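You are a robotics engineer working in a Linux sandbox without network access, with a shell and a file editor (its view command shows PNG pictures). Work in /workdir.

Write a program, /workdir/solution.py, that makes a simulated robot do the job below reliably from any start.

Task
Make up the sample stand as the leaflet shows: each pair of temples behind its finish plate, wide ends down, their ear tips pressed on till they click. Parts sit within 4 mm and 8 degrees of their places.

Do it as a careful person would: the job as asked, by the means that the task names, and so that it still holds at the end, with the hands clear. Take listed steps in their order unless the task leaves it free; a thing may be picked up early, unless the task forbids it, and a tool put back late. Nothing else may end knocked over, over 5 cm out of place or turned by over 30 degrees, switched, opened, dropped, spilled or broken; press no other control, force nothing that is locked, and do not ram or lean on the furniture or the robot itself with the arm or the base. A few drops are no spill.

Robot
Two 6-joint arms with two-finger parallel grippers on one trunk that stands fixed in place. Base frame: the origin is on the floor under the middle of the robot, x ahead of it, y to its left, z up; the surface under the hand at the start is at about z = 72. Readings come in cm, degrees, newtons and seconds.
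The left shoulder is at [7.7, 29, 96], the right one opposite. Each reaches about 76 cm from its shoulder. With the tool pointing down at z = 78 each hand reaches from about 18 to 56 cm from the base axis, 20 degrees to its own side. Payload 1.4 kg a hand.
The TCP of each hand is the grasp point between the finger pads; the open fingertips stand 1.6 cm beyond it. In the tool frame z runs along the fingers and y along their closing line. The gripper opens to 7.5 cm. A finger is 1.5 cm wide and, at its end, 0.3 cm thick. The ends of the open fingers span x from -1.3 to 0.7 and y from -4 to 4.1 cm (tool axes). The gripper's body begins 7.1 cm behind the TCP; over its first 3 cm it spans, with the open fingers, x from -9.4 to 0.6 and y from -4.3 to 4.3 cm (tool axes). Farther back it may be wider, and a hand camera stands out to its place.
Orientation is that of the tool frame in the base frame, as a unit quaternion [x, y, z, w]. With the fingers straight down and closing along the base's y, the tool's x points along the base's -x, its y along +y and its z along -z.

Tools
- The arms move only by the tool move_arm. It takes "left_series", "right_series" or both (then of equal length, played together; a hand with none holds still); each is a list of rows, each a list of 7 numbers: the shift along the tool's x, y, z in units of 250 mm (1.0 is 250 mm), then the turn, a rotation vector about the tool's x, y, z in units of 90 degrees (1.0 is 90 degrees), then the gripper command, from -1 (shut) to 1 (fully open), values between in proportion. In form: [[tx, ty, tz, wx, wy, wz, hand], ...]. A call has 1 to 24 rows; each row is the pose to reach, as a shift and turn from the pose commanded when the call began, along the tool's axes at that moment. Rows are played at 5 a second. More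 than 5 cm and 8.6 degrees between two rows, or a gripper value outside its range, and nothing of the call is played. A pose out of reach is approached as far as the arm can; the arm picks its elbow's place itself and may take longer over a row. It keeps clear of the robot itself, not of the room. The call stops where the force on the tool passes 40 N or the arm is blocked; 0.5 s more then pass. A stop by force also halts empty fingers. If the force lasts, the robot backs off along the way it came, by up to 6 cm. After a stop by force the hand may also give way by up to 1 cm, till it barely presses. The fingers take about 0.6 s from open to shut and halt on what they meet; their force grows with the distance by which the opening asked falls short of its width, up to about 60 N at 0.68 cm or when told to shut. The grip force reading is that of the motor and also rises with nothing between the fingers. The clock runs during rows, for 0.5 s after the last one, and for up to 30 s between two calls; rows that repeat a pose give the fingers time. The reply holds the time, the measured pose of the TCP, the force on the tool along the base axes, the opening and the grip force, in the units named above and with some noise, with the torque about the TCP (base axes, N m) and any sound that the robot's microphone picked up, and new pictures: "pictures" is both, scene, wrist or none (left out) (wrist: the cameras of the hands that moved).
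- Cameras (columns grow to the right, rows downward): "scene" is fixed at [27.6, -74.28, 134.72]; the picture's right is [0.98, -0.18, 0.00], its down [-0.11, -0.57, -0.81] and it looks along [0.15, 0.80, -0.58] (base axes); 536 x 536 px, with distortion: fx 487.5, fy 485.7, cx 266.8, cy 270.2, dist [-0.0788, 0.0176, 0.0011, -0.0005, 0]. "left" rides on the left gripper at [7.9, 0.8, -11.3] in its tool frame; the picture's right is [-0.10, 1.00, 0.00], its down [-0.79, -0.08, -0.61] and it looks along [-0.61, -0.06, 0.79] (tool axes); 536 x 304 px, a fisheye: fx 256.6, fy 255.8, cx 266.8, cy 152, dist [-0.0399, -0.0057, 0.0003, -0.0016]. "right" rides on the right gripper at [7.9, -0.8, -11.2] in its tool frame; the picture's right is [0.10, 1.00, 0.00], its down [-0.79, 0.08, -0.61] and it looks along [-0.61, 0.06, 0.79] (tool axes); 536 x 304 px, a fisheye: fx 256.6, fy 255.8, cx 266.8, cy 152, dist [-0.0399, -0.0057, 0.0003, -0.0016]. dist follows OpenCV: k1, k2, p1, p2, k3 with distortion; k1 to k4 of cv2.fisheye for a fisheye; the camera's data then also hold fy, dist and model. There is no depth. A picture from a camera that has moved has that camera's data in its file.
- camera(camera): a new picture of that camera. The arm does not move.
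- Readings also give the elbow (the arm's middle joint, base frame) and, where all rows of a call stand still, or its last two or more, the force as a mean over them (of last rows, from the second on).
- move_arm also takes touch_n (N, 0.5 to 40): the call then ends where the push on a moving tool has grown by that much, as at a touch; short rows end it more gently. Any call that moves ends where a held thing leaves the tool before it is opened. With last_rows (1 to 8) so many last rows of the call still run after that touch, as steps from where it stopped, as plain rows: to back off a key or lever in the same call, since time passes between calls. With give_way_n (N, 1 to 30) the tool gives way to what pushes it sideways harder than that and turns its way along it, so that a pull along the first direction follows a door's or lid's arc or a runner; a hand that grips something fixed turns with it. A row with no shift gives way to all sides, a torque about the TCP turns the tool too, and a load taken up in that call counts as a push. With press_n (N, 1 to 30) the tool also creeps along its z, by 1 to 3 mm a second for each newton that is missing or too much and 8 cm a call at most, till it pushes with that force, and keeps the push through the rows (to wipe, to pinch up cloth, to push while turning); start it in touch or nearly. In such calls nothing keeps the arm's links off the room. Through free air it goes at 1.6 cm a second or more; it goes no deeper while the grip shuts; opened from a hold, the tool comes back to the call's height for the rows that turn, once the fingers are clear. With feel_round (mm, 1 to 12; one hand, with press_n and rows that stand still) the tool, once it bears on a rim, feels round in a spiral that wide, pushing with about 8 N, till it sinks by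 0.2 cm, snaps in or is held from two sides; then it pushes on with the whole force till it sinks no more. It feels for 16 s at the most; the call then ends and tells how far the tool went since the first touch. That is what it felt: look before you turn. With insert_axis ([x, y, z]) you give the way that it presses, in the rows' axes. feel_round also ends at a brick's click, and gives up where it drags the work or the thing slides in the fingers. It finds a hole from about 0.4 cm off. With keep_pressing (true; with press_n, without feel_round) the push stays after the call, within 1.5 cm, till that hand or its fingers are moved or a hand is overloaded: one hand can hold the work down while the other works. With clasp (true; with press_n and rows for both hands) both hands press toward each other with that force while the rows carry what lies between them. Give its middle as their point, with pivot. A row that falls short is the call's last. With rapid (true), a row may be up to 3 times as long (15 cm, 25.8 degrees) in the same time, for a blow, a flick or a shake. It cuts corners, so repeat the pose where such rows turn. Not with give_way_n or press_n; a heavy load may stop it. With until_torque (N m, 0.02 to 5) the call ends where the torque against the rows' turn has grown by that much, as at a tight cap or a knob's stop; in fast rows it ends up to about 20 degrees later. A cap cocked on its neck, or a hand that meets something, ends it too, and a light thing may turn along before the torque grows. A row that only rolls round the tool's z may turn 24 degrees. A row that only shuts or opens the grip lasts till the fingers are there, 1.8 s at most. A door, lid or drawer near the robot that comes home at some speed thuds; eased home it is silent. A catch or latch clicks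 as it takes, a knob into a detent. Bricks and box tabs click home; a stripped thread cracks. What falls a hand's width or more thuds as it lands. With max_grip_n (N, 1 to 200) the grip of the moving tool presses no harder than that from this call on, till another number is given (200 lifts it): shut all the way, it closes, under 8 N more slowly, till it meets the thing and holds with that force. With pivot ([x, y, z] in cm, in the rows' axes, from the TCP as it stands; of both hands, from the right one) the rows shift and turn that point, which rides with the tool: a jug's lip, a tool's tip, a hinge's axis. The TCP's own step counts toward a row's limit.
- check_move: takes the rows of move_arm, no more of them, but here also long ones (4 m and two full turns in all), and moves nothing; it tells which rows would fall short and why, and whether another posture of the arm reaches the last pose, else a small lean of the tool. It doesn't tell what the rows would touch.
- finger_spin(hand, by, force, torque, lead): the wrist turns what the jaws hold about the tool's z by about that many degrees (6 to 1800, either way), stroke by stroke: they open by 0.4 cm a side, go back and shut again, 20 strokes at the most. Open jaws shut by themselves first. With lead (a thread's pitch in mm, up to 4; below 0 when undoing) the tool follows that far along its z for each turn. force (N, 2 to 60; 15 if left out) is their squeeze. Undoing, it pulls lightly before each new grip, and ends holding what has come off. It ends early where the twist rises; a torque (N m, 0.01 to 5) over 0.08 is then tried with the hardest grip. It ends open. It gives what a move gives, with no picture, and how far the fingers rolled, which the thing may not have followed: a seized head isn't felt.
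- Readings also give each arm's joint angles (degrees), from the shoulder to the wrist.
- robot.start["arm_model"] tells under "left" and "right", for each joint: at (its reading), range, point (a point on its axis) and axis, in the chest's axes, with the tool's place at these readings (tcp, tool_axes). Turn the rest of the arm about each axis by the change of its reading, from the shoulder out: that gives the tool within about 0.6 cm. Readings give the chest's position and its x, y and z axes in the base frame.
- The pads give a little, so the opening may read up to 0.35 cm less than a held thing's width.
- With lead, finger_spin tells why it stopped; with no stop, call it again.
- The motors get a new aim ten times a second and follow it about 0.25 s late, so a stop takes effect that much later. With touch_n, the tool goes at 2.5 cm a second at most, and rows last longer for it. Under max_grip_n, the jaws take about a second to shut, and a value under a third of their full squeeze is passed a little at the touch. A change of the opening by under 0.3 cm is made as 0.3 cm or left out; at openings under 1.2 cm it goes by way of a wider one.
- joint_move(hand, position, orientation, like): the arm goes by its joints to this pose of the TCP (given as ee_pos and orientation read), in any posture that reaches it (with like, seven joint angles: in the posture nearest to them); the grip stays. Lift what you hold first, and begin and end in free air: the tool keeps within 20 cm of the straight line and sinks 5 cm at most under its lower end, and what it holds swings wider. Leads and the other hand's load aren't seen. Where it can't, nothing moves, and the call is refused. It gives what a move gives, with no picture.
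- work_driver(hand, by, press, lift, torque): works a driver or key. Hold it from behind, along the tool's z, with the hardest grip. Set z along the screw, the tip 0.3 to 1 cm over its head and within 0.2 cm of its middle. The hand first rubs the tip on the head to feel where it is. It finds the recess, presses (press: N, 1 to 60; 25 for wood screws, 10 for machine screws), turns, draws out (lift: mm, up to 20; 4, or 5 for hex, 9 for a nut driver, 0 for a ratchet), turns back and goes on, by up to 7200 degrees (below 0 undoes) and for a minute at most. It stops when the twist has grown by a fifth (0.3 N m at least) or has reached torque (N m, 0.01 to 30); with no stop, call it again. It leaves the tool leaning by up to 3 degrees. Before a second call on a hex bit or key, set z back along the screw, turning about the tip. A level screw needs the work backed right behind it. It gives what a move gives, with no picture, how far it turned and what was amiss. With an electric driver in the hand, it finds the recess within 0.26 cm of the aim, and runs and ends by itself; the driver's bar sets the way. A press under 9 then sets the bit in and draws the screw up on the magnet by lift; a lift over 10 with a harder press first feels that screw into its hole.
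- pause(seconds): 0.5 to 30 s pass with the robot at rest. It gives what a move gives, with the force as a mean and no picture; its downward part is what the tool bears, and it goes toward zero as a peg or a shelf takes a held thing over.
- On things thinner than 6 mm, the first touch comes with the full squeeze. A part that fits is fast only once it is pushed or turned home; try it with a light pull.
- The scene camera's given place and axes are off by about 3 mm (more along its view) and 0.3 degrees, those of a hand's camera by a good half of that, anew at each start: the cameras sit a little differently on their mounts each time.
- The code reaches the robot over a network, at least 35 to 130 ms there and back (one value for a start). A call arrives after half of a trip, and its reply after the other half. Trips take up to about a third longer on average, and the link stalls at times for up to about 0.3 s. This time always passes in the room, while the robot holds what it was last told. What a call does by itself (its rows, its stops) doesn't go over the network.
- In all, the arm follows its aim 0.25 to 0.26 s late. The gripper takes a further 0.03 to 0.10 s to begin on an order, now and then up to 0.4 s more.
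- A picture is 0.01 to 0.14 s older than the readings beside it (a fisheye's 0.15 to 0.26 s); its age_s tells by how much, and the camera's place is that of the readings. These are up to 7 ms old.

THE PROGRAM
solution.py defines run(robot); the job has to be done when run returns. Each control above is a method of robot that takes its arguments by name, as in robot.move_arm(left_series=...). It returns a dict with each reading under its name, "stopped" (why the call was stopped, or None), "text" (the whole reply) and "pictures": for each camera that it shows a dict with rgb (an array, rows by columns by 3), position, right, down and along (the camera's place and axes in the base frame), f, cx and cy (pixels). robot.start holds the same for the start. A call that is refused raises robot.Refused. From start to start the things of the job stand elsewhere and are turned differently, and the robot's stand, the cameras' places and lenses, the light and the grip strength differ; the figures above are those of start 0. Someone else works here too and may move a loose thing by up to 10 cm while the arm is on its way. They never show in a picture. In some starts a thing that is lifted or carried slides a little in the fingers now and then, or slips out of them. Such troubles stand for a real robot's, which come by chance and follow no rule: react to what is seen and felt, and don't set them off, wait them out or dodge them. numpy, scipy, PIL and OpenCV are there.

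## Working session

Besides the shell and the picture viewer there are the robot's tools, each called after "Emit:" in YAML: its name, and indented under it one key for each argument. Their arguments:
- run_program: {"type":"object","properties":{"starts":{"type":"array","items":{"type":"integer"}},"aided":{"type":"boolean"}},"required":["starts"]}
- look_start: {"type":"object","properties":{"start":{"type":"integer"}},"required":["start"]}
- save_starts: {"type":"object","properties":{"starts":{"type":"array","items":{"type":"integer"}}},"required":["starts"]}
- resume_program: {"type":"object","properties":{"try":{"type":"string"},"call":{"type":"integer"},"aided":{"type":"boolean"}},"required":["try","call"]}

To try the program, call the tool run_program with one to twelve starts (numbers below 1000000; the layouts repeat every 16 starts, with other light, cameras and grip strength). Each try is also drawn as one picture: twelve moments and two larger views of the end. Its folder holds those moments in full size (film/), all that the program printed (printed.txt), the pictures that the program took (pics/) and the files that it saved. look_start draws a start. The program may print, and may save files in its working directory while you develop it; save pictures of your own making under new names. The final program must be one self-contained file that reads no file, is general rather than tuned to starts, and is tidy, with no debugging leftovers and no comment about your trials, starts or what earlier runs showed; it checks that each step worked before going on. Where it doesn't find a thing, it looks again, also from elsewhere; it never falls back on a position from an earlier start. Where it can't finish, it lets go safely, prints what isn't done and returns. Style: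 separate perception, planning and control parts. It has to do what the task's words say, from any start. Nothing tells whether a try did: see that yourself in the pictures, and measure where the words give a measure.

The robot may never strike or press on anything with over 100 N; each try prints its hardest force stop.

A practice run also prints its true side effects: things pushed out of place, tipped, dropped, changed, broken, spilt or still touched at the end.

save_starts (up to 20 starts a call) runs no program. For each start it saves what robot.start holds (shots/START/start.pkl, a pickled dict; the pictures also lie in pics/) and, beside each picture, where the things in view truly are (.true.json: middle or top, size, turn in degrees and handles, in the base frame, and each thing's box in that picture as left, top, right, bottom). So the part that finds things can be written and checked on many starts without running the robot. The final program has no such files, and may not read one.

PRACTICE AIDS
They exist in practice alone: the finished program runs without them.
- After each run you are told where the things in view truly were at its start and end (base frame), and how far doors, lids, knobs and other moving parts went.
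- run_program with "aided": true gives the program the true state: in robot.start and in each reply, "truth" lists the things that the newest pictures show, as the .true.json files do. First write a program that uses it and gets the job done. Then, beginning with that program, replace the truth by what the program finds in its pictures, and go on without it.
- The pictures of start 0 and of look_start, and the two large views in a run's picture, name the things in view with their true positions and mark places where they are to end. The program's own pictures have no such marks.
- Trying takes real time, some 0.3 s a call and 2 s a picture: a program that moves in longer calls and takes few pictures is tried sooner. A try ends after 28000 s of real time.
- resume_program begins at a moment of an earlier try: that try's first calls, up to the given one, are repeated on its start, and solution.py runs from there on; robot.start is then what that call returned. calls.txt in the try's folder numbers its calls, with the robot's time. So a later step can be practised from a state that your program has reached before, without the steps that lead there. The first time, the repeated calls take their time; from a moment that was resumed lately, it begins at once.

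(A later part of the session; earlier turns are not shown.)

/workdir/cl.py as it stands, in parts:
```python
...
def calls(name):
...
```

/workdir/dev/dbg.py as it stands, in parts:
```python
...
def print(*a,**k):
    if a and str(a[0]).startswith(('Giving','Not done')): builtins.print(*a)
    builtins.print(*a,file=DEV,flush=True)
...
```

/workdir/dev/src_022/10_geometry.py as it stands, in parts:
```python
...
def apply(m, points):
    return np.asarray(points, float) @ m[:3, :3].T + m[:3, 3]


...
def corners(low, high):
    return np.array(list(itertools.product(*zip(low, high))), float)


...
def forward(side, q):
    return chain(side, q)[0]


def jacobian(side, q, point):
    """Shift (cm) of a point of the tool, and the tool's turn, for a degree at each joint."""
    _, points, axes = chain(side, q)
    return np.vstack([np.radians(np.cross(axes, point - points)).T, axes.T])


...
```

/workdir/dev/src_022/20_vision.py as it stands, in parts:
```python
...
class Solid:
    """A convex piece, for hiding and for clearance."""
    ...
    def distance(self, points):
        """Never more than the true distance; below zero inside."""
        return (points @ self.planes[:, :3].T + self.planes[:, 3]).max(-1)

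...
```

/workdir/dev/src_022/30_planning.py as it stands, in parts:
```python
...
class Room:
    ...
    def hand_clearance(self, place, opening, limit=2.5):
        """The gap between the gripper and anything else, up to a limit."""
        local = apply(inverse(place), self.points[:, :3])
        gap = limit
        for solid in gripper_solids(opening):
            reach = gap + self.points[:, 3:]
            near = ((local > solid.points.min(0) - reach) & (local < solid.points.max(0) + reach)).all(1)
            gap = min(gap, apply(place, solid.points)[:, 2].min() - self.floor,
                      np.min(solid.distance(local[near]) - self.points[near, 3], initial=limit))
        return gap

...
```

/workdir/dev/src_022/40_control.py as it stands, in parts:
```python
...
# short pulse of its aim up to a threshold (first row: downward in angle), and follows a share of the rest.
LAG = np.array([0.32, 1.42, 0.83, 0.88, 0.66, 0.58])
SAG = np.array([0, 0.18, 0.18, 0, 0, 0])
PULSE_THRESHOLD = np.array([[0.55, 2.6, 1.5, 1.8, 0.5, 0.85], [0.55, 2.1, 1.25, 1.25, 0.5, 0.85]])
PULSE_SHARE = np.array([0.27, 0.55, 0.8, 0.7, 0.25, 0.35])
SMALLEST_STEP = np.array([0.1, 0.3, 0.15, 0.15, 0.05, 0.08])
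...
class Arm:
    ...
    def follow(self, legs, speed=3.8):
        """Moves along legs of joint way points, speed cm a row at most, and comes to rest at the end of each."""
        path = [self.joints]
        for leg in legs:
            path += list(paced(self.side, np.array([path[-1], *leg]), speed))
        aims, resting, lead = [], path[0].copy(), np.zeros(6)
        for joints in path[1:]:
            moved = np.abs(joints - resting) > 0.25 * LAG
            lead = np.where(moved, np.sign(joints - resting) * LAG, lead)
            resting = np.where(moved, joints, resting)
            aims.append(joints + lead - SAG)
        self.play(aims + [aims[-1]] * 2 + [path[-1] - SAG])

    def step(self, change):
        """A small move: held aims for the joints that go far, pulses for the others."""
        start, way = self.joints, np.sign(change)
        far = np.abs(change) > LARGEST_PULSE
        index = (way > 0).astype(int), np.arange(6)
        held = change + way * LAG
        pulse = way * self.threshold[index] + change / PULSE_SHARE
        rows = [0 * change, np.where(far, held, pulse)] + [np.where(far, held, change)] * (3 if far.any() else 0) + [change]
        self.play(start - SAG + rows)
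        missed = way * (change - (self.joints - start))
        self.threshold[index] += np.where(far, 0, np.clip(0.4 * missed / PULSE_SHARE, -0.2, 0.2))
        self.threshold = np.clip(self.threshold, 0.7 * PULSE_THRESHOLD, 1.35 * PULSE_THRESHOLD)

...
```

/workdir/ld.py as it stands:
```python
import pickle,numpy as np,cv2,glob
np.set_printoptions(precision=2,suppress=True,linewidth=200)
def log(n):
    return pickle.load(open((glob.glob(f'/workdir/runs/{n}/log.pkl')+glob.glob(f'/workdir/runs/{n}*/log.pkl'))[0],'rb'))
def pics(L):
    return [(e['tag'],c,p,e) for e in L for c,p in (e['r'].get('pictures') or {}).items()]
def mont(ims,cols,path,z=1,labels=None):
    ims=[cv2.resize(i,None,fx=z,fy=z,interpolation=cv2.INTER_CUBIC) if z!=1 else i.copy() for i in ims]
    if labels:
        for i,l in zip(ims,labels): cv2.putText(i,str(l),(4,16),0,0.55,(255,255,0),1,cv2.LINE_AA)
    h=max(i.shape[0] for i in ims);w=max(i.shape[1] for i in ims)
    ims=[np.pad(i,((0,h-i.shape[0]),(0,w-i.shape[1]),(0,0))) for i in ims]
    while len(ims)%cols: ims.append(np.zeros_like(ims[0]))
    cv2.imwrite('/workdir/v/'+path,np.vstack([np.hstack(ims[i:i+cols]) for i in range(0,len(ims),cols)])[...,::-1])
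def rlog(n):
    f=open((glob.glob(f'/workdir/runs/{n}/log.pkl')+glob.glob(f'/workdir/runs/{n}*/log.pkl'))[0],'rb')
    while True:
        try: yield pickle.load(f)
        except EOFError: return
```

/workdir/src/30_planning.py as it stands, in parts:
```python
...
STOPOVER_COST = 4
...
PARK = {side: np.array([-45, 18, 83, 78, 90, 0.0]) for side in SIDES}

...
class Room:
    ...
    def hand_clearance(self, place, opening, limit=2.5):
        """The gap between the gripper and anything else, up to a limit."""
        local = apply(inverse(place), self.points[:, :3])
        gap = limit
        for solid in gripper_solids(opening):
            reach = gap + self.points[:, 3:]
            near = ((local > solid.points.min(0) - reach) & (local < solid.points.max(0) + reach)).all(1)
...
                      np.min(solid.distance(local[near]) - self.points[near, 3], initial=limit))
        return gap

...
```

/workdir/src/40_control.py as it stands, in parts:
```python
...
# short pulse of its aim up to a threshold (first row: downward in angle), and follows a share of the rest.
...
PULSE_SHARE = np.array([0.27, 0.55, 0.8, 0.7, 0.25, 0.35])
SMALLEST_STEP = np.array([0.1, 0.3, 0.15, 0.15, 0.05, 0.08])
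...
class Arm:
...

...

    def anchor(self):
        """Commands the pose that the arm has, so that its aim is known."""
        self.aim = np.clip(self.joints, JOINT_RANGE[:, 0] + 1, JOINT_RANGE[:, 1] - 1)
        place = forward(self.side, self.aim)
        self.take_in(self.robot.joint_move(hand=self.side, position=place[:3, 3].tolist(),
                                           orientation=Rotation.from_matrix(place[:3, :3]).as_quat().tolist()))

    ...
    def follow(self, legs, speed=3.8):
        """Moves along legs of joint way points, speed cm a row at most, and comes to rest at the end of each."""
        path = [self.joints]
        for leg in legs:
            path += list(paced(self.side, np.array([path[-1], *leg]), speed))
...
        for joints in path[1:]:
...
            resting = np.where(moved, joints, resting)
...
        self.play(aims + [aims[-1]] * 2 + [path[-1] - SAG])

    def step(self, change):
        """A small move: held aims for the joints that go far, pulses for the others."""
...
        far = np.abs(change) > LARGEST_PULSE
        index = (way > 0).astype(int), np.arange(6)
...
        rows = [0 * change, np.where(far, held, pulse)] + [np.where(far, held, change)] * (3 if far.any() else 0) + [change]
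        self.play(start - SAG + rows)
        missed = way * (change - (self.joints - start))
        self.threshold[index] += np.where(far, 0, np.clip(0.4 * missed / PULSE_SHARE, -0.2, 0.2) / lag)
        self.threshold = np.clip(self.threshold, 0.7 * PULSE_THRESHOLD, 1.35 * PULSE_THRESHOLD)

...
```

Emit:
run_program:
  starts: [0]

```text
start 0: the program ran to its end; ended at 13 s after 106 calls; force stops 0; side effects: none; picture: runs/023_start0/film.png
truly, at the start (base frame, cm): sample stand middle [53.5, 2.6, 73.9], turned -85.0 degrees; gold finish plate middle [60.9, -21.5, 74.8], turned -84.0 degrees; gold temple middle [45.3, 30.0, 78.4], turned -67.0 degrees; gold temple middle [42.9, 25.5, 78.4], turned -67.0 degrees; nickel finish plate middle [56.9, -21.9, 74.8], turned -84.0 degrees; nickel temple middle [40.7, 31.5, 78.4], turned -67.0 degrees; nickel temple middle [47.8, 24.1, 78.4], turned -67.0 degrees; copper finish plate middle [61.4, -26.9, 74.8], turned -84.0 degrees; copper temple middle [44.1, 22.5, 78.4], turned -67.0 degrees; copper temple middle [44.1, 32.9, 78.4], turned -67.0 degrees; black finish plate middle [57.5, -27.3, 74.8], turned -84.0 degrees; black temple middle [46.6, 27.1, 78.4], turned -67.0 degrees; black temple middle [42.0, 28.6, 78.4], turned -67.0 degrees; brown ear tip middle [35.4, -23.6, 76.0], turned -56.0 degrees; brown ear tip middle [40.5, -24.0, 76.0], turned -56.0 degrees; blue ear tip middle [36.9, -18.7, 76.0], turned -56.0 degrees
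truly, at the end (base frame, cm): sample stand middle [53.5, 2.6, 73.9], turned -85.0 degrees; gold finish plate middle [60.9, -21.5, 74.8], turned -84.0 degrees; gold temple middle [45.3, 30.0, 78.4], turned -67.0 degrees; gold temple middle [42.9, 25.5, 78.4], turned -67.0 degrees; nickel finish plate middle [56.9, -21.9, 74.8], turned -84.0 degrees; nickel temple middle [40.7, 31.5, 78.4], turned -67.0 degrees; nickel temple middle [47.8, 24.1, 78.4], turned -67.0 degrees; copper finish plate middle [61.4, -26.9, 74.8], turned -84.0 degrees; copper temple middle [44.1, 22.5, 78.4], turned -67.0 degrees; copper temple middle [44.1, 32.9, 78.4], turned -67.0 degrees; black finish plate middle [57.5, -27.3, 74.8], turned -84.0 degrees; black temple middle [46.6, 27.1, 78.4], turned -67.0 degrees; black temple middle [42.0, 28.6, 78.4], turned -67.0 degrees; brown ear tip middle [35.4, -23.6, 76.0], turned -56.0 degrees; brown ear tip middle [40.5, -24.0, 76.0], turned -56.0 degrees; blue ear tip middle [36.9, -18.7, 76.0], turned -56.0 degrees
every row is in reach
right hand would fall short: row 1 (row 1: the arm would meet the robot's body; short by 0.7 cm and 0.0 degrees; no clear posture reaches the last pose from here; it does with the tool turned by [-11.0, 11.0, 0.0] degrees about the base axes)
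-5 76 17.1 [ 58.  26. 129.  25.  90.  58.] 'every row is in reach'
-5 79 17.1 [ 58.  21. 127.  32.  90.  58.] 'every row is in reach'
-5 82 17.4 [ 58.  17. 124.  39.  90.  58.] 'every row is in reach'
-5 88 14.3 [ 63.   7. 121.  52.  90.  63.] 'every row is in reach'
-5 92 14.3 [ 63.   4. 115.  62.  90.  63.] 'every row is in reach'
-20 76 19.2 [ 30.  12. 151.  16.  90.  30.] 'every row is in reach'
-20 79 17.1 [ 33.   1. 153.  26.  90.  33.] 'every row is in reach'
-20 82 17.1 [ 33.  -6. 150.  36.  90.  33.] 'every row is in reach'
-20 88 14.3 [ 38. -21. 145.  56.  90.  38.] 'every row is in reach'
-20 92 14.3 [ 38. -24. 137.  67.  90.  38.] 'every row is in reach'
-42 76 17.1 [-38.  11. 153.  16.  90. -38.] 'every row is in reach'
-42 79 17.1 [-38.   3. 151.  26.  90. -38.] 'every row is in reach'
-42 82 17.1 [-38.  -4. 148.  36.  90. -38.] 'every row is in reach'
-42 88 14.3 [-43. -18. 143.  55.  90. -43.] 'every row is in reach'
-42 92 14.3 [-43. -21. 135.  66.  90. -43.] 'every row is in reach'
```

```bash
cd /workdir; cp -r src /workdir/dev/src_022; python - <<'E'
import re
def sub(f,a,b,n=1):
    s=open(f).read();assert s.count(a)>=1,(f,a);open(f,'w').write(s.replace(a,b) if n==0 else s.replace(a,b,n))
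P='src/30_planning.py'
sub(P,'''PARK = {side''','''TRUNK = Solid(corners((-20, -46, 0), (16.5, 46, 85.3)))
PARK = {side''')
sub(P,'''            gap = min(gap, apply(place, solid.points)[:, 2].min() - self.floor,
                      np.min(solid.distance(local[near]) - self.points[near, 3], initial=limit))''',
'''            body = apply(place, solid.filling)
            gap = min(gap, body[:, 2].min() - self.floor, TRUNK.distance(body).min(),
                      np.min(solid.distance(local[near]) - self.points[near, 3], initial=limit))''')
C='src/40_control.py'
sub(C,'''LAG = np.array([0.32, 1.42, 0.83, 0.88, 0.66, 0.58])
SAG = np.array([0, 0.18, 0.18, 0, 0, 0])
PULSE_THRESHOLD = np.array([[0.55, 2.6, 1.5, 1.8, 0.5, 0.85], [0.55, 2.1, 1.25, 1.25, 0.5, 0.85]])
''','''LAG = np.array([0.38, 0.2, 0.39, 0.68, 0.75, 0.63])
LAG_PER_LEVER = np.array([0, 0.027, 0.015, 0.02, 0, 0])
SAG = np.array([0, 0.05, 0.05, 0, 0, 0])
PULSE_THRESHOLD = np.array([[1.45, 1.85, 1.9, 2.2, 0.67, 1.35], [1.45, 1.35, 1.3, 1.5, 0.67, 1.35]])  # in lags
''')
sub(C,'''    def anchor(self):''','''    def lag(self, joints):
        """How far each joint trails its aim; friction grows with the weight that a joint bears."""
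        levers = np.degrees(jacobian(self.side, joints, forward(self.side, joints)[:3, 3])[2])
        return LAG + LAG_PER_LEVER * np.abs(levers)

    def anchor(self):''')
sub(C,'''        aims, resting, lead = [], path[0].copy(), np.zeros(6)
        for joints in path[1:]:
            moved = np.abs(joints - resting) > 0.25 * LAG
            lead = np.where(moved, np.sign(joints - resting) * LAG, lead)
            resting = np.where(moved, joints, resting)
            aims.append(joints + lead - SAG)
''','''        aims, resting, way = [], path[0].copy(), np.zeros(6)
        for joints in path[1:]:
            lag = self.lag(joints)
            moved = np.abs(joints - resting) > 0.2 * lag
            way = np.where(moved, np.sign(joints - resting), way)
            resting = np.where(moved, joints, resting)
            aims.append(joints + way * lag - SAG)
''')
sub(C,'''        start, way = self.joints, np.sign(change)
''','''        start, way, lag = self.joints, np.sign(change), self.lag(self.joints)
''')
sub(C,'''        held = change + way * LAG
        pulse = way * self.threshold[index] + change / PULSE_SHARE''','''        held = change + way * lag
        pulse = way * lag * self.threshold[index] + change / PULSE_SHARE''')
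sub(C,'''np.clip(0.4 * missed / PULSE_SHARE, -0.2, 0.2))''','''np.clip(0.4 * missed / PULSE_SHARE, -0.2, 0.2) / lag)''')
E
cat > t18.py <<'E'
from cl import *
exec(open('/workdir/src/40_control.py').read().split('class Arm')[0])
# pulses: aim rows [0,pulse,change]
R=[]
for name in sys.argv[1:]:
    for n,h,q0,A,q1,r in calls(name):
        if A is None or len(A) not in (3,6) or r['stopped'] or np.abs(A[0]-q0).max()>.3 or np.abs(A[1]-A[0]).max()<.3: continue
        lev=np.abs(np.degrees(jacobian(h,q0,forward(h,q0)[:3,3])[2]));lag=LAG+LAG_PER_LEVER*lev
        for j in range(6):
            ch=A[-1,j]-A[0,j];p=A[1,j]-q0[j];held=len(A)==6 and abs(A[2,j]-A[1,j])<.01 and abs(ch)>.02
            R.append((j,held,ch,p,q1[j]-q0[j],lag[j],np.abs(A[1]-A[0]).max()))
R=np.array(R)
for j in range(6):
    m=(R[:,0]==j)&(np.abs(R[:,2])<.02);print('J',j+1,'idle',m.sum(),'rms %.2f'%R[m,4].std(),'mad %.2f'%np.median(np.abs(R[m,4])))
    for held in (0,1):
      for s in (-1,1):
        m=(R[:,0]==j)&(R[:,1]==held)&(s*R[:,2]>.02)
        if m.sum()<5: continue
        p,got,lag,ch=s*R[m,3],s*R[m,4],R[m,5],s*R[m,2]
        F=np.c_[p,-lag];c=np.linalg.lstsq(F,got,rcond=None)[0]
        print('   held' if held else '   pulse',s,m.sum(),'want %.2f got %.2f sd %.2f'%(ch.mean(),got.mean(),(got-ch).std()),'p/lag %.2f lag %.2f'%((p/lag).mean(),lag.mean()),'share %.2f thr %.2f res %.2f'%(c[0],c[1]/c[0],(got-F@c).std()),'stuck %.2f'%(got<.04).mean())
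E
python t18.py 022_start0 022_start2/ 022_start21 022_start22
```

```text
J 1 idle 671 rms 0.06 mad 0.03
J 2 idle 409 rms 0.06 mad 0.02
   pulse -1 99 want 0.43 got 0.63 sd 0.50 p/lag 2.34 lag 1.51 share 0.79 thr 1.72 res 0.30 stuck 0.16
   pulse 1 130 want 0.49 got 0.51 sd 0.47 p/lag 1.93 lag 1.56 share 0.64 thr 1.36 res 0.41 stuck 0.22
   held -1 5 want 1.10 got 1.36 sd 0.29 p/lag 1.98 lag 1.44 share 0.82 thr 0.72 res 0.22 stuck 0.00
   held 1 31 want 1.39 got 1.58 sd 0.36 p/lag 2.08 lag 1.35 share 0.96 thr 0.74 res 0.25 stuck 0.00
J 3 idle 500 rms 0.29 mad 0.02
   pulse -1 59 want 0.39 got 0.43 sd 0.62 p/lag 2.48 lag 0.91 share -0.14 thr 5.80 res 0.62 stuck 0.20
   pulse 1 81 want 0.38 got 0.38 sd 0.73 p/lag 1.87 lag 0.93 share 1.01 thr 1.47 res 0.73 stuck 0.38
   held -1 18 want 1.40 got 1.71 sd 1.03 p/lag 2.68 lag 0.90 share 1.75 thr 1.57 res 0.89 stuck 0.06
   held 1 16 want 1.32 got 0.86 sd 1.92 p/lag 2.19 lag 0.92 share 0.68 thr 0.85 res 1.83 stuck 0.38
J 4 idle 513 rms 0.25 mad 0.03
   pulse -1 65 want 0.32 got 0.37 sd 0.26 p/lag 2.26 lag 0.93 share 0.15 thr -0.31 res 0.26 stuck 0.09
   pulse 1 76 want 0.30 got 0.29 sd 0.21 p/lag 1.88 lag 0.94 share 0.51 thr 1.27 res 0.20 stuck 0.25
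   held -1 16 want 1.69 got 1.71 sd 0.43 p/lag 2.77 lag 0.92 share 1.30 thr 1.36 res 0.33 stuck 0.00
J 5 idle 264 rms 0.03 mad 0.01
   pulse -1 178 want 0.20 got 0.20 sd 0.13 p/lag 1.76 lag 0.75 share 0.37 thr 1.02 res 0.12 stuck 0.26
   pulse 1 181 want 0.22 got 0.18 sd 0.11 p/lag 1.96 lag 0.75 share 0.38 thr 1.32 res 0.10 stuck 0.33
   held -1 19 want 0.68 got 0.57 sd 0.25 p/lag 1.81 lag 0.75 share 1.36 thr 1.26 res 0.22 stuck 0.00
   held 1 32 want 0.69 got 0.54 sd 0.20 p/lag 1.77 lag 0.75 share 0.80 thr 0.87 res 0.18 stuck 0.00
J 6 idle 285 rms 0.03 mad 0.01
   pulse -1 141 want 0.25 got 0.29 sd 0.11 p/lag 2.35 lag 0.63 share 0.40 thr 1.22 res 0.11 stuck 0.08
   pulse 1 143 want 0.24 got 0.25 sd 0.11 p/lag 2.23 lag 0.63 share 0.50 thr 1.43 res 0.09 stuck 0.17
   held -1 52 want 0.88 got 0.83 sd 0.14 p/lag 2.32 lag 0.63 share 0.96 thr 0.95 res 0.14 stuck 0.02
   held 1 53 want 0.86 got 0.81 sd 0.15 p/lag 2.26 lag 0.63 share 0.95 thr 0.91 res 0.15 stuck 0.00
```

```bash
cd /workdir; cat > t19.py <<'E'
from cl import *
for name in sys.argv[1:]:
    for n,h,q0,A,q1,r in calls(name):
        if A is None or len(A) not in (3,6) or r['stopped'] or np.abs(A[0]-q0).max()>.3 or np.abs(A[1]-A[0]).max()<.3: continue
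        ch=A[-1]-A[0];got=q1-q0
        if np.abs(got-ch)[1:4].max()>.7: print(name[-7:],n,h[0],len(A),'q',q0[1:4].round(),'want',ch[1:4],'pulse',(A[1]-q0)[1:4],'got',got[1:4],'dz %.2f'%(forward(h,q1)-forward(h,q0+ch))[2,3])
E
python t19.py 022_start0 022_start2/ 022_start21 022_start22
```

```text
_start0 63 l 3 q [  7. 127.  19.] want [-0.56  0.    0.  ] pulse [-3.59 -0.18 -0.  ] got [-1.72 -0.04 -0.04] dz 0.68
_start0 325 r 6 q [  6. 145.  -7.] want [0.88 0.   0.  ] pulse [ 3.62 -0.26  0.01] got [1.64 0.01 0.  ] dz -0.39
_start0 326 r 3 q [  8. 145.  -7.] want [-0.36  0.   -0.43] pulse [-3.44 -0.18 -2.42] got [-1.49  0.01 -0.61] dz 0.63
_start0 331 r 3 q [ 15. 147. -16.] want [-0.39  0.    0.  ] pulse [-3.24 -0.25  0.05] got [-1.16  0.    0.01] dz 0.42
_start0 333 r 3 q [ 15. 147. -16.] want [-0.56 -0.    0.  ] pulse [-3.4  -0.18  0.  ] got [-1.3  -0.01  0.  ] dz 0.39
_start0 402 r 6 q [61. 36. 47.] want [-0.   -0.41  0.  ] pulse [-0.18 -2.31 -0.  ] got [-0.01  1.1  -0.59] dz -0.83
_start0 408 r 6 q [61. 37. 46.] want [-0.   -0.46 -0.  ] pulse [-0.18 -2.76 -0.  ] got [-0.06  0.4  -0.17] dz -0.45
_start0 410 r 6 q [60. 37. 46.] want [-0.  0. -0.] pulse [-0.18 -0.18 -0.  ] got [-0.02  1.08 -0.32] dz -0.60
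_start0 412 r 6 q [60. 38. 46.] want [-0.3  0.   0. ] pulse [-3.03 -0.18 -0.  ] got [ 0.01  0.8  -0.21] dz -0.79
_start0 494 r 6 q [  4. 155. -26.] want [ 3.53  0.   -3.48] pulse [ 4.87 -0.18 -4.46] got [ 3.51  0.06 -4.67] dz 0.29
_start0 495 r 6 q [  8. 155. -30.] want [ 0.   -0.    1.02] pulse [-0.18 -0.18  1.9 ] got [-0.05 -0.04  0.18] dz 0.27
_start0 496 r 6 q [  8. 155. -30.] want [ 0.3  -0.    0.91] pulse [ 2.97 -0.18  1.79] got [ 1.1  -0.01  1.19] dz -0.50
_start0 497 r 6 q [  9. 155. -29.] want [-0.9   0.   -0.23] pulse [-2.5  -0.18 -1.91] got [-1.66  0.02 -0.18] dz 0.39
_start0 498 r 3 q [  7. 155. -29.] want [0.71 0.   0.  ] pulse [ 3.51 -0.18 -0.  ] got [ 1.49 -0.04  0.08] dz -0.42
_start0 499 r 3 q [  9. 155. -29.] want [-0.75  0.    0.  ] pulse [-4.06 -0.18 -0.  ] got [-1.91 -0.   -0.  ] dz 0.62
_start0 503 r 3 q [  9. 155. -29.] want [-0.32 -0.   -0.22] pulse [-3.08 -0.18 -1.92] got [-1.09  0.01 -0.58] dz 0.50
_start0 504 r 6 q [  8. 155. -30.] want [0.79 0.   0.27] pulse [ 3.46 -0.18  1.73] got [ 1.5  -0.    0.49] dz -0.43
_start0 505 r 3 q [  9. 155. -29.] want [-0.71  0.   -0.16] pulse [-3.59 -0.18 -1.64] got [-1.8  -0.04 -0.38] dz 0.66
_start0 507 r 3 q [  9. 155. -29.] want [-0.34  0.   -0.35] pulse [-2.72 -0.18 -1.78] got [-1.1  0.  -0. ] dz 0.32
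_start0 518 r 3 q [  9. 155. -30.] want [-0.5   0.   -0.15] pulse [-2.92 -0.18 -1.7 ] got [-1.24 -0.02 -0.15] dz 0.41
_start0 520 r 3 q [  9. 155. -30.] want [-0.55  0.   -0.  ] pulse [-3.01 -0.18 -0.  ] got [-1.27  0.01  0.02] dz 0.37
start2/ 116 l 3 q [31. 92. 31.] want [ 0.65 -0.   -0.23] pulse [ 3.39 -0.15 -2.11] got [ 1.38 -0.11 -0.11] dz -0.53
start2/ 257 r 3 q [ 23. 135. -24.] want [-0.63  0.   -0.  ] pulse [-3.73 -0.18  0.  ] got [-1.44  0.05 -0.07] dz 0.55
start2/ 261 r 6 q [ 29. 135. -30.] want [-0.66  0.   -0.42] pulse [-3.6  -0.02 -2.56] got [-1.43  0.12 -0.89] dz 0.60
start2/ 306 r 3 q [55. 51. 36.] want [-0.3  0.  -0. ] pulse [-2.64 -0.18 -0.  ] got [ 0.11 -1.58  0.73] dz 0.46
start2/ 307 r 3 q [55. 49. 37.] want [-0.   0.7  0. ] pulse [-0.18  1.94 -0.  ] got [-0.06 -0.02  0.35] dz 0.45
start2/ 380 r 6 q [56. 53. 34.] want [ 0.46 -0.   -0.3 ] pulse [ 3.08 -0.18 -1.69] got [-0.05  1.31 -1.27] dz -0.12
start2/ 396 r 6 q [ 24. 144. -33.] want [-0.53  0.    0.  ] pulse [-3.96 -0.07 -0.09] got [-1.27  0.01 -0.1 ] dz 0.49
start2/ 397 r 3 q [ 23. 144. -33.] want [0.6  0.   0.31] pulse [ 3.53 -0.18  1.94] got [ 1.91 -0.02  0.59] dz -0.87
start2/ 399 r 3 q [ 23. 144. -32.] want [0.41 0.   0.  ] pulse [ 2.99 -0.18 -0.  ] got [ 1.23 -0.2   0.09] dz -0.44
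start2/ 401 r 3 q [ 24. 143. -32.] want [-0.56  0.   -0.23] pulse [-3.84 -0.19 -1.67] got [-1.27 -0.1  -0.49] dz 0.56
start2/ 403 r 3 q [ 24. 143. -32.] want [-0.66  0.   -0.19] pulse [-3.73 -0.18 -1.53] got [-1.59 -0.01 -0.1 ] dz 0.57
start2/ 404 r 3 q [ 22. 143. -32.] want [0.88 0.   0.  ] pulse [ 3.44 -0.18 -0.  ] got [ 1.6  -0.02 -0.01] dz -0.44
start2/ 406 r 3 q [ 24. 143. -32.] want [-0.44 -0.    0.  ] pulse [-3.23 -0.08 -0.04] got [-1.25  0.   -0.  ] dz 0.51
start2/ 601 r 6 q [49. 67. 23.] want [0.8  0.   0.82] pulse [ 3.62 -0.18  1.7 ] got [ 0.06 -0.24  0.49] dz 0.95
start2/ 602 r 3 q [49. 67. 23.] want [0.84 0.   0.58] pulse [ 3.88 -0.18  1.93] got [ 0.03  0.02 -0.1 ] dz 0.93
start21 27 l 6 q [ 13. 134. -13.] want [-0.37 -0.    0.  ] pulse [-3.46 -0.18 -0.  ] got [-1.51  0.    0.  ] dz 0.76
start21 32 l 3 q [ 24. 138. -28.] want [-0.65 -0.    0.  ] pulse [-3.75 -0.2   0.03] got [-1.5  -0.01 -0.01] dz 0.58
start21 54 l 6 q [65. 47. 22.] want [ 1.62 -1.52  0.  ] pulse [ 2.9  -2.64  0.12] got [ 0.88 -1.    0.01] dz 0.44
start21 57 l 3 q [66. 47. 21.] want [ 0.37  0.   -0.39] pulse [ 2.43 -0.18 -2.16] got [-0.02  0.88 -0.71] dz -0.10
start21 59 l 3 q [66. 48. 20.] want [-0.   -0.26 -0.  ] pulse [-0.18 -1.96  0.  ] got [ 0.08 -1.4   0.11] dz 0.66
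start21 64 l 6 q [66. 46. 20.] want [-0.    0.93 -0.  ] pulse [-0.15  1.49  0.1 ] got [ 0.   -0.01  0.39] dz 0.54
start21 65 l 6 q [66. 46. 20.] want [0.36 0.42 0.  ] pulse [ 2.61  1.6  -0.  ] got [-0.02  1.92 -0.42] dz -0.49
start21 66 l 3 q [66. 48. 20.] want [ 0.   -0.54 -0.4 ] pulse [-0.18 -2.11 -2.03] got [-0.02 -1.51  0.  ] dz 0.58
start21 119 l 3 q [67. 38. 35.] want [-0.31 -0.    0.  ] pulse [-3.19 -0.18  0.  ] got [ 0.03 -1.21  0.38] dz 0.35
start21 120 l 3 q [67. 37. 36.] want [0.   0.69 0.  ] pulse [-0.18  1.72  0.  ] got [ 0.06 -0.4   0.43] dz 0.56
start21 146 l 3 q [67. 36. 37.] want [0.   0.29 0.  ] pulse [-0.18  1.46  0.  ] got [-0.02 -0.63  0.48] dz 0.51
start21 148 l 6 q [67. 33. 39.] want [0.99 1.11 0.  ] pulse [2.23 1.76 0.  ] got [1.05 0.78 0.9 ] dz -0.04
start21 149 l 6 q [68. 33. 40.] want [ 0.53 -0.9   0.  ] pulse [ 3.44 -1.91  0.  ] got [ 0.1   0.29 -0.5 ] dz -0.21
start21 154 l 3 q [69. 34. 39.] want [ 0.   -0.15  0.  ] pulse [-0.18 -1.49  0.  ] got [ 0.05 -1.51  0.22] dz 0.79
start21 165 l 3 q [68. 33. 39.] want [-0.   0.2 -0. ] pulse [-0.18  1.56  0.  ] got [ 0.19 -2.42  1.18] dz 1.25
start21 172 l 6 q [69. 32. 40.] want [ 0.91 -0.    0.  ] pulse [ 2.15 -0.22  0.1 ] got [ 0.37 -0.71  0.42] dz 0.95
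start21 175 l 3 q [69. 33. 39.] want [0.   0.71 0.  ] pulse [-0.18  2.39  0.  ] got [-0.06  2.05 -1.13] dz -0.57
start21 177 l 3 q [68. 35. 38.] want [-0.56  0.17 -0.  ] pulse [-3.9  1.6  0. ] got [-0.48  1.82 -1.49] dz -0.84
start21 184 l 3 q [67. 36. 36.] want [-0.    0.51 -0.  ] pulse [-0.18  2.14  0.  ] got [ 0.02 -0.4   0.49] dz 0.46
start21 185 l 3 q [67. 36. 37.] want [-0.    0.33 -0.  ] pulse [-0.18  1.92  0.  ] got [-0.03  1.21 -0.47] dz -0.44
start21 200 l 6 q [66. 39. 36.] want [ 0.87 -1.65  0.  ] pulse [ 3.83 -2.69  0.08] got [ 1.12 -3.15  0.28] dz 0.65
start21 203 l 3 q [67. 37. 36.] want [ 0.   -0.69  0.  ] pulse [-0.18 -2.3   0.  ] got [ 0.02 -2.8   0.39] dz 1.28
start21 205 l 3 q [68. 36. 36.] want [-0.64  0.78 -0.  ] pulse [-4.68  2.28  0.  ] got [-1.94  2.19 -0.18] dz 0.52
start21 209 l 6 q [67. 35. 37.] want [0.46 1.12 0.  ] pulse [2.73 1.77 0.  ] got [ 0.51 -0.99  1.01] dz 1.10
start21 229 l 3 q [ 19. 122.   1.] want [-0.35 -0.   -0.33] pulse [-3.84 -0.18 -2.28] got [-1.33  0.02 -0.27] dz 0.68
start21 234 l 3 q [ 28. 125. -12.] want [-0.58 -0.    0.55] pulse [-4.06 -0.21  2.14] got [-1.49 -0.02  0.59] dz 0.65
start21 306 l 6 q [60. 57. 23.] want [ 0.78 -1.32 -0.  ] pulse [ 4.02 -2.42  0.14] got [ 0.9  -2.18  0.22] dz 0.36
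start21 308 l 3 q [61. 55. 23.] want [0.   0.49 0.  ] pulse [-0.18  2.    0.  ] got [-0.04  1.6  -0.27] dz -0.61
start21 315 l 6 q [61. 55. 23.] want [0.   0.38 0.  ] pulse [-0.18  1.98  0.  ] got [-0.01  1.26 -0.24] dz -0.51
start21 318 l 3 q [61. 56. 23.] want [-0.   -0.23 -0.  ] pulse [-0.18 -2.02  0.  ] got [-0.   -1.14  0.27] dz 0.53
start21 354 l 3 q [61. 55. 24.] want [-0.3  0.   0. ] pulse [-3.56 -0.18  0.  ] got [ 0.08 -1.57  0.44] dz 0.52
start21 355 l 6 q [61. 54. 24.] want [-0.    1.05 -0.  ] pulse [-0.18  1.7   0.  ] got [-0.04 -0.19  0.43] dz 0.74
start21 393 l 6 q [64. 40. 43.] want [ 0.95 -1.22  0.  ] pulse [ 2.22 -2.32  0.12] got [ 1.36 -3.11  0.82] dz 0.59
start21 394 l 6 q [65. 37. 44.] want [-0.    0.83 -0.  ] pulse [-0.18  1.48  0.  ] got [-0.   -0.34  0.54] dz 0.62
start21 395 l 3 q [65. 36. 44.] want [ 0.48  0.35 -0.  ] pulse [2.81 1.82 0.  ] got [ 0.96 -1.54  1.05] dz 0.47
start21 397 l 3 q [66. 35. 46.] want [ 0.   -0.31  0.  ] pulse [-0.18 -1.93  0.  ] got [ 0.03 -1.57  0.13] dz 0.71
start21 398 l 6 q [66. 33. 46.] want [0.   1.11 0.  ] pulse [-0.18  1.76  0.  ] got [ 0.06 -2.13  1.48] dz 1.66
start21 405 l 3 q [68. 30. 49.] want [ 0.5 -0.   0. ] pulse [ 2.62 -0.18  0.  ] got [ 2.06 -2.22  0.98] dz -0.44
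start21 416 l 6 q [72. 19. 54.] want [-0.    3.05 -0.  ] pulse [-0.18  3.7   0.  ] got [ 0.83 -1.51  1.94] dz 1.54
start21 424 l 6 q [71. 24. 56.] want [ 1.65 -3.34  0.  ] pulse [ 2.89 -4.35  0.  ] got [ 1.5  -5.28  0.54] dz 1.20
start21 425 l 6 q [73. 19. 56.] want [ 0.47  0.89 -0.  ] pulse [2.58 1.9  0.  ] got [-1.5   5.5  -2.11] dz -0.37
start21 426 l 6 q [71. 24. 54.] want [ 0.56 -1.3   0.  ] pulse [ 2.95 -2.31  0.  ] got [ 1.31 -2.59  0.32] dz -0.06
start21 427 l 3 q [73. 22. 54.] want [-0.49  0.77 -0.  ] pulse [-4.1   2.46  0.  ] got [-1.21  2.38 -0.23] dz -0.17
start21 428 l 6 q [71. 24. 54.] want [ 0.57 -1.29  0.  ] pulse [ 2.77 -2.3   0.  ] got [ 1.83 -3.38  0.62] dz -0.16
start21 433 l 3 q [74. 19. 57.] want [-0.    0.   -0.71] pulse [-0.18 -0.18 -2.92] got [ 0.11 -3.41  0.16] dz 1.75
start21 442 l 6 q [73. 21. 57.] want [ 0.96 -2.11  0.  ] pulse [ 2.2 -2.5  0. ] got [ 0.47 -0.79 -0.56] dz -0.18
start21 443 l 6 q [73. 21. 56.] want [ 0.   -0.46  0.  ] pulse [-0.18 -1.7   0.  ] got [-0.26 -1.19  0.18] dz 0.66
start21 444 l 3 q [73. 20. 56.] want [ 0.48  0.44 -0.  ] pulse [2.79 1.7  0.  ] got [-0.42  2.58 -0.92] dz -0.19
start21 470 l 3 q [65. 37. 44.] want [ 0.   -0.26  0.  ] pulse [-0.18 -2.07 -0.  ] got [-0.06  0.48 -0.36] dz -0.33
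start21 477 l 6 q [64. 39. 43.] want [ 0.49 -0.    0.  ] pulse [ 3.05 -0.27  0.12] got [-0.12  1.68 -0.52] dz -0.32
start21 486 l 3 q [64. 39. 43.] want [ 0.41  0.   -0.  ] pulse [ 3.15 -0.18  0.  ] got [ 0.72 -1.78  0.71] dz 0.64
start21 494 l 3 q [65. 37. 44.] want [0.   0.17 0.  ] pulse [-0.18  1.51 -0.  ] got [-0.02  1.03 -0.55] dz -0.41
start21 496 l 3 q [64. 39. 43.] want [ 0.   -0.62  0.  ] pulse [-0.18 -2.66 -0.  ] got [-0.07  0.73 -0.99] dz -0.59
start21 696 l 3 q [54. 54. 30.] want [-0.   -0.23 -0.  ] pulse [-0.16 -2.5   0.08] got [ 0.01 -1.12  0.07] dz 0.57
start21 729 l 6 q [48. 65. 20.] want [ 0.3  -0.    0.19] pulse [ 2.53 -0.18  1.58] got [ 0.61 -0.77  0.43] dz 0.15
start22 25 l 6 q [42. 75. 69.] want [-0.87  3.26 -1.21] pulse [-4.32  3.8  -1.98] got [-1.64  4.36 -2.03] dz 0.09
start22 42 l 3 q [58. 51. 42.] want [ 0.36 -0.56  0.  ] pulse [ 2.71 -2.49 -0.  ] got [ 0.4  -1.29  0.3 ] dz 0.34
start22 45 l 3 q [58. 50. 42.] want [0.3 0.3 0. ] pulse [2.58 1.64 0.  ] got [-0.18  1.53 -0.16] dz -0.22
start22 46 l 6 q [58. 52. 42.] want [ 0.34 -1.01  0.  ] pulse [ 2.85 -2.02  0.  ] got [ 0.22 -0.29  0.19] dz -0.33
start22 50 l 3 q [58. 49. 42.] want [ 0.41  0.43 -0.  ] pulse [3.27 1.6  0.  ] got [ 1.21 -0.32  0.17] dz -0.37
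start22 74 l 3 q [49. 61. 74.] want [ 0.57  0.6  -0.  ] pulse [3.36 2.24 0.04] got [ 0.26  1.91 -0.24] dz -0.31
start22 125 l 3 q [ 17. 123.   2.] want [-0.3 -0.  -0.3] pulse [-3.87 -0.18 -2.23] got [-1.32  0.02 -0.4 ] dz 0.72
start22 149 l 6 q [58. 55. 61.] want [ 0.   -0.41 -0.  ] pulse [-0.18 -2.72 -0.  ] got [-0.18  0.31 -0.21] dz -0.23
```

```bash
cd /workdir; cat > t20.py <<'E'
from cl import *
np.set_printoptions(formatter={'float':lambda x:'%5.2f'%x})
a,b=map(int,sys.argv[2:4])
for n,h,q0,A,q1,r in calls(sys.argv[1]):
    if a<=n<=b and A is not None:
        print(n,h[0],'%2d'%len(A),'row1',A[1]-q0,'last',A[-1]-q0,'got',q1-q0,'F',np.round(r[h+'_wrist_force']).astype(int).tolist(),'J3 %.1f'%q1[2], np.array(r[h+'_joint angles'])[[1,3,4]]-q1[1:4] if 0 else '')
E
python t20.py 022_start21 52 68; echo;python t20.py 022_start21 163 205; python t20.py 022_start0 400 413
```

```text
54 l  6 row1 [-0.01  2.90 -2.64  0.12  1.44 -0.03] last [-0.01  1.48 -1.81  0.12  0.78 -0.03] got [ 0.10  0.88 -1.00  0.01  0.61  0.01] F [-7, 4, 0] J3 46.0 
55 l  6 row1 [-0.00  2.36 -0.18 -2.36  1.20  0.00] last [-0.00  0.37 -0.18 -0.50  0.54  0.00] got [ 0.03 -0.05  0.03 -0.60  0.49 -0.02] F [-3, 1, 0] J3 46.0 
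56 l  3 row1 [-0.00  2.64 -0.18  0.00  0.00 -1.83] last [-0.00  0.41 -0.18  0.00  0.00 -0.33] got [ 0.06 -0.01  0.60 -0.19  0.02 -0.58] F [6, -2, 1] J3 46.6 
57 l  3 row1 [-0.00  2.43 -0.18 -2.16  0.78  0.00] last [-0.00  0.19 -0.18 -0.39  0.06  0.00] got [-0.05 -0.02  0.88 -0.71 -0.01 -0.03] F [7, -3, -2] J3 47.5 
58 l  3 row1 [-0.00 -0.18 -0.18 -1.98  0.00  1.36] last [-0.00 -0.18 -0.18 -0.39  0.00  0.24] got [-0.02 -0.01  0.19 -0.31 -0.02  0.21] F [-3, 2, -1] J3 47.7 
59 l  3 row1 [-0.00 -0.18 -1.96  0.00  0.00  1.09] last [-0.00 -0.18 -0.44 -0.00  0.00  0.13] got [-0.07  0.08 -1.40  0.11  0.02 -0.00] F [-6, 3, 0] J3 46.3 
64 l  6 row1 [-0.05 -0.15  1.49  0.10 -0.09  2.06] last [-0.05 -0.15  0.66  0.10 -0.09  0.37] got [ 0.02  0.00 -0.01  0.39  0.01  0.63] F [0, 0, 1] J3 46.3 
65 l  6 row1 [ 0.00  2.61  1.60 -0.00  0.00 -1.18] last [-0.00  0.18  0.24  0.00  0.00 -0.60] got [-0.05 -0.02  1.92 -0.42 -0.01 -0.49] F [-1, 0, -1] J3 48.2 
66 l  3 row1 [-0.00 -0.18 -2.11 -2.03  0.00  1.33] last [-0.00 -0.18 -0.72 -0.40  0.00  0.23] got [ 0.06 -0.02 -1.51  0.00 -0.00  0.07] F [4, -2, 0] J3 46.7 
67 l  3 row1 [-0.00  2.70  1.42  0.00  0.00 -1.47] last [-0.00  0.12  0.26 -0.00  0.00 -0.27] got [ 0.03 -0.01  1.10  0.01 -0.02 -0.28] F [5, -3, 0] J3 47.8 
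68 l  3 row1 [-0.00 -0.18 -0.18 -2.58  1.07  0.00] last [-0.00 -0.18 -0.18 -0.64  0.11  0.00] got [ 0.01 -0.01  0.03 -0.56  0.01  0.07] F [5, -3, 0] J3 47.8 

163 l  6 row1 [-0.00 -0.18 -0.18  0.00 -0.00 -1.38] last [-0.00 -0.18 -0.18  0.00 -0.00 -0.80] got [-0.04 -0.03  0.38 -0.30  0.01 -0.59] F [12, -5, 2] J3 32.7 
164 l  3 row1 [-0.00 -3.58  1.73  0.00 -0.00  1.22] last [-0.00 -0.56 -0.00  0.00 -0.00  0.17] got [ 0.06 -0.78  0.73 -0.58  0.10  0.19] F [-8, 3, -1] J3 33.4 
165 l  3 row1 [-0.00 -0.18  1.56  0.00 -0.00 -1.23] last [-0.00 -0.18  0.02  0.00 -0.00 -0.17] got [ 0.02  0.19 -2.42  1.18 -0.04 -0.07] F [-1, 1, 1] J3 31.0 
172 l  6 row1 [-0.01  2.15 -0.22  0.10 -0.01 -1.24] last [-0.01  0.73 -0.22  0.10 -0.01 -0.66] got [-0.01  0.37 -0.71  0.42  0.02 -0.58] F [3, -2, 1] J3 30.9 
173 l  5 row1 [-0.00  1.76  0.87  0.00 -0.00 -0.00] last [-0.00  0.51  0.15  0.00 -0.00 -0.00] got [ 0.07  0.99  1.81 -1.59  0.09  0.08] F [11, -5, -1] J3 32.7 
174 l  6 row1 [-0.00 -2.85  2.10  0.00 -0.00 -1.52] last [-0.00 -1.43  0.45  0.00 -0.00 -0.23] got [-0.06 -1.39  0.12 -0.07 -0.00 -0.12] F [-10, 4, -1] J3 32.8 
175 l  3 row1 [-0.00 -0.18  2.39  0.00 -0.00  1.55] last [-0.00 -0.18  0.53  0.00 -0.00  0.29] got [-0.09 -0.06  2.05 -1.13  0.08  0.23] F [1, 0, -1] J3 34.9 
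176 l  3 row1 [-0.00 -3.83  1.54  0.00 -1.86 -0.00] last [-0.00 -0.81  0.01  0.00 -0.35 -0.00] got [-0.03 -0.08  0.02  0.01 -0.20  0.01] F [3, -1, 0] J3 34.9 
177 l  3 row1 [-0.00 -3.90  1.60  0.00 -1.60 -0.00] last [-0.00 -0.74 -0.01  0.00 -0.23 -0.00] got [-0.06 -0.48  1.82 -1.49 -0.10 -0.01] F [13, -6, -1] J3 36.7 
180 l  3 row1 [-0.02 -4.50  1.57  0.02  0.01 -1.36] last [-0.02 -1.02  0.12  0.02  0.01 -0.15] got [ 0.02 -0.47  0.18 -0.05  0.03 -0.23] F [4, -2, 0] J3 36.9 
181 l  3 row1 [-0.00 -3.83  1.45  0.00 -0.00 -1.27] last [-0.00 -0.56 -0.02  0.00 -0.00 -0.13] got [-0.00 -0.13 -0.04 -0.03  0.08 -0.16] F [6, -3, 0] J3 36.9 
182 l  3 row1 [-0.00 -3.87  1.70  0.00 -0.00  1.47] last [-0.00 -0.48  0.10  0.00 -0.00  0.24] got [ 0.03  0.04 -0.05  0.14 -0.01  0.38] F [-4, 1, 0] J3 36.8 
183 l  3 row1 [-0.00 -0.18 -0.18  0.00 -0.00 -2.06] last [-0.00 -0.18 -0.18  0.00 -0.00 -0.42] got [ 0.00 -0.02 -0.60  0.11  0.02 -0.42] F [-2, 0, 1] J3 36.2 
184 l  3 row1 [-0.00 -0.18  2.14  0.00 -0.00 -0.00] last [-0.00 -0.18  0.33  0.00 -0.00 -0.00] got [-0.04  0.02 -0.40  0.49 -0.09  0.00] F [-8, 4, -1] J3 35.8 
185 l  3 row1 [-0.00 -0.18  1.92  0.00 -0.00  1.06] last [-0.00 -0.18  0.15  0.00 -0.00  0.15] got [ 0.01 -0.03  1.21 -0.47  0.10  0.13] F [-3, 0, -1] J3 37.0 
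188 l  7 row1 [-0.00  0.02 -0.09  0.02 -0.08 -0.02] last [-0.00  0.26 -0.09  0.02 -0.08 -0.02] got [-0.00  0.03  0.01 -0.01 -0.00  0.00] F [1, -1, 1] J3 37.0 
191 l  7 row1 [-0.01  1.69 -0.19  0.06 -0.06 -0.02] last [-0.01  0.72 -0.19  0.06 -0.06 -0.02] got [-0.02  0.05  0.45 -0.53 -0.02 -0.00] F [-9, 4, 0] J3 37.5 
194 l  7 row1 [-0.03 -0.34 -1.75  1.87 -0.11 -0.04] last [-0.03 -0.39 -1.87  1.99 -0.11 -0.04] got [-0.01 -0.06 -2.04  2.06 -0.03 -0.03] F [-3, 1, -2] J3 35.4 
195 l  7 row1 [-0.04 -2.13  1.80 -1.54 -0.01  1.19] last [-0.08 -1.23  2.13 -1.32 -0.02  1.21] got [ 0.06 -1.14  3.14 -1.76  0.03  1.02] F [16, -6, 2] J3 38.6 
200 l  6 row1 [-0.06  3.83 -2.69  0.08  1.89 -0.06] last [-0.06  0.69 -1.86  0.08  0.24 -0.06] got [-0.02  1.12 -3.15  0.28  0.31 -0.06] F [-5, 2, -1] J3 35.8 
201 l  6 row1 [-0.00 -0.18  1.82  0.00 -0.00 -0.00] last [-0.00 -0.18  0.99  0.00 -0.00 -0.00] got [ 0.02 -0.01  1.33  0.19  0.08 -0.02] F [-6, 3, -1] J3 37.1 
202 l  3 row1 [-0.00 -0.18 -1.73  0.00 -0.00  0.89] last [-0.00 -0.18 -0.58  0.00 -0.00  0.08] got [ 0.00 -0.02  0.18  0.08 -0.02  0.02] F [-5, 3, -2] J3 37.3 
203 l  3 row1 [-0.00 -0.18 -2.30  0.00 -0.00 -0.00] last [-0.00 -0.18 -0.87  0.00 -0.00 -0.00] got [ 0.03  0.02 -2.80  0.39 -0.00 -0.01] F [7, -2, 2] J3 34.5 
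204 l  7 row1 [-0.00  1.26  1.00  0.00  0.48 -0.00] last [-0.00  0.16  1.36  0.00  0.10 -0.00] got [-0.06  0.58  1.60 -0.59  0.01 -0.01] F [7, -4, -1] J3 36.1 
205 l  3 row1 [-0.00 -4.68  2.28  0.00 -0.93 -0.00] last [-0.00 -0.82  0.60  0.00 -0.06 -0.00] got [ 0.10 -1.94  2.19 -0.18 -0.08 -0.00] F [5, -2, 1] J3 38.3 
400 r  3 row1 [ 0.00  3.00 -0.18 -0.00 -1.77 -2.04] last [ 0.00  0.12 -0.18 -0.00 -0.32 -0.43] got [-0.01  0.64 -0.25  0.35 -0.32 -0.49] F [1, 1, 0] J3 36.5 
401 r  3 row1 [ 0.00 -0.18 -2.06 -0.00 -0.69  0.00] last [ 0.00 -0.18 -0.48 -0.00 -0.05  0.00] got [ 0.08  0.01 -0.07  0.03 -0.01 -0.01] F [3, 2, 0] J3 36.4 
402 r  6 row1 [ 0.00 -0.18 -2.31 -0.00  0.00 -1.29] last [ 0.00 -0.18 -0.59 -0.00  0.00 -0.71] got [-0.00 -0.01  1.10 -0.59  0.02 -0.61] F [-4, -3, -2] J3 37.5 
403 r  3 row1 [ 0.00 -2.95 -2.79 -0.00  0.00  0.00] last [ 0.00 -0.63 -0.81 -0.00  0.00  0.00] got [ 0.01 -0.24 -0.15  0.05 -0.01  0.02] F [6, 5, 1] J3 37.4 
404 r  3 row1 [ 0.00 -0.18 -3.00 -0.00  0.00 -1.49] last [ 0.00 -0.18 -0.82 -0.00  0.00 -0.26] got [-0.04 -0.07 -0.68 -0.10  0.01 -0.13] F [0, 0, -1] J3 36.7 
407 r  3 row1 [-0.01 -2.82  1.53 -0.02 -1.97  0.03] last [-0.01 -0.46  0.31 -0.02 -0.40  0.03] got [-0.02  0.03  0.60  0.09 -0.62 -0.00] F [2, 2, -1] J3 37.3 
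408 r  6 row1 [ 0.00 -0.18 -2.76 -0.00  0.00 -1.23] last [ 0.00 -0.18 -0.64 -0.00  0.00 -0.65] got [-0.03 -0.06  0.40 -0.17 -0.00 -0.57] F [-8, -6, -3] J3 37.7 
409 r  4 row1 [ 0.00 -1.61 -1.48 -0.00  0.00  0.81] last [ 0.00 -0.48 -0.65 -0.00  0.00  0.28] got [ 0.05 -0.32 -0.69  0.06  0.01  0.49] F [6, 5, 2] J3 37.0 
410 r  6 row1 [ 0.00 -0.18 -0.18 -0.00  0.00 -1.23] last [ 0.00 -0.18 -0.18 -0.00  0.00 -0.65] got [ 0.01 -0.02  1.08 -0.32  0.02 -0.57] F [6, 4, 0] J3 38.1 
411 r  3 row1 [ 0.00 -0.18 -2.79 -0.00  0.00 -1.24] last [ 0.00 -0.18 -0.74 -0.00  0.00 -0.12] got [-0.01 -0.00 -0.15 -0.13  0.01 -0.03] F [-2, -2, -2] J3 37.9 
412 r  6 row1 [ 0.00 -3.03 -0.18 -0.00  1.20  1.19] last [ 0.00 -0.48 -0.18 -0.00  0.16  0.61] got [ 0.00  0.01  0.80 -0.21  0.06  0.50] F [4, 4, 0] J3 38.7 
```

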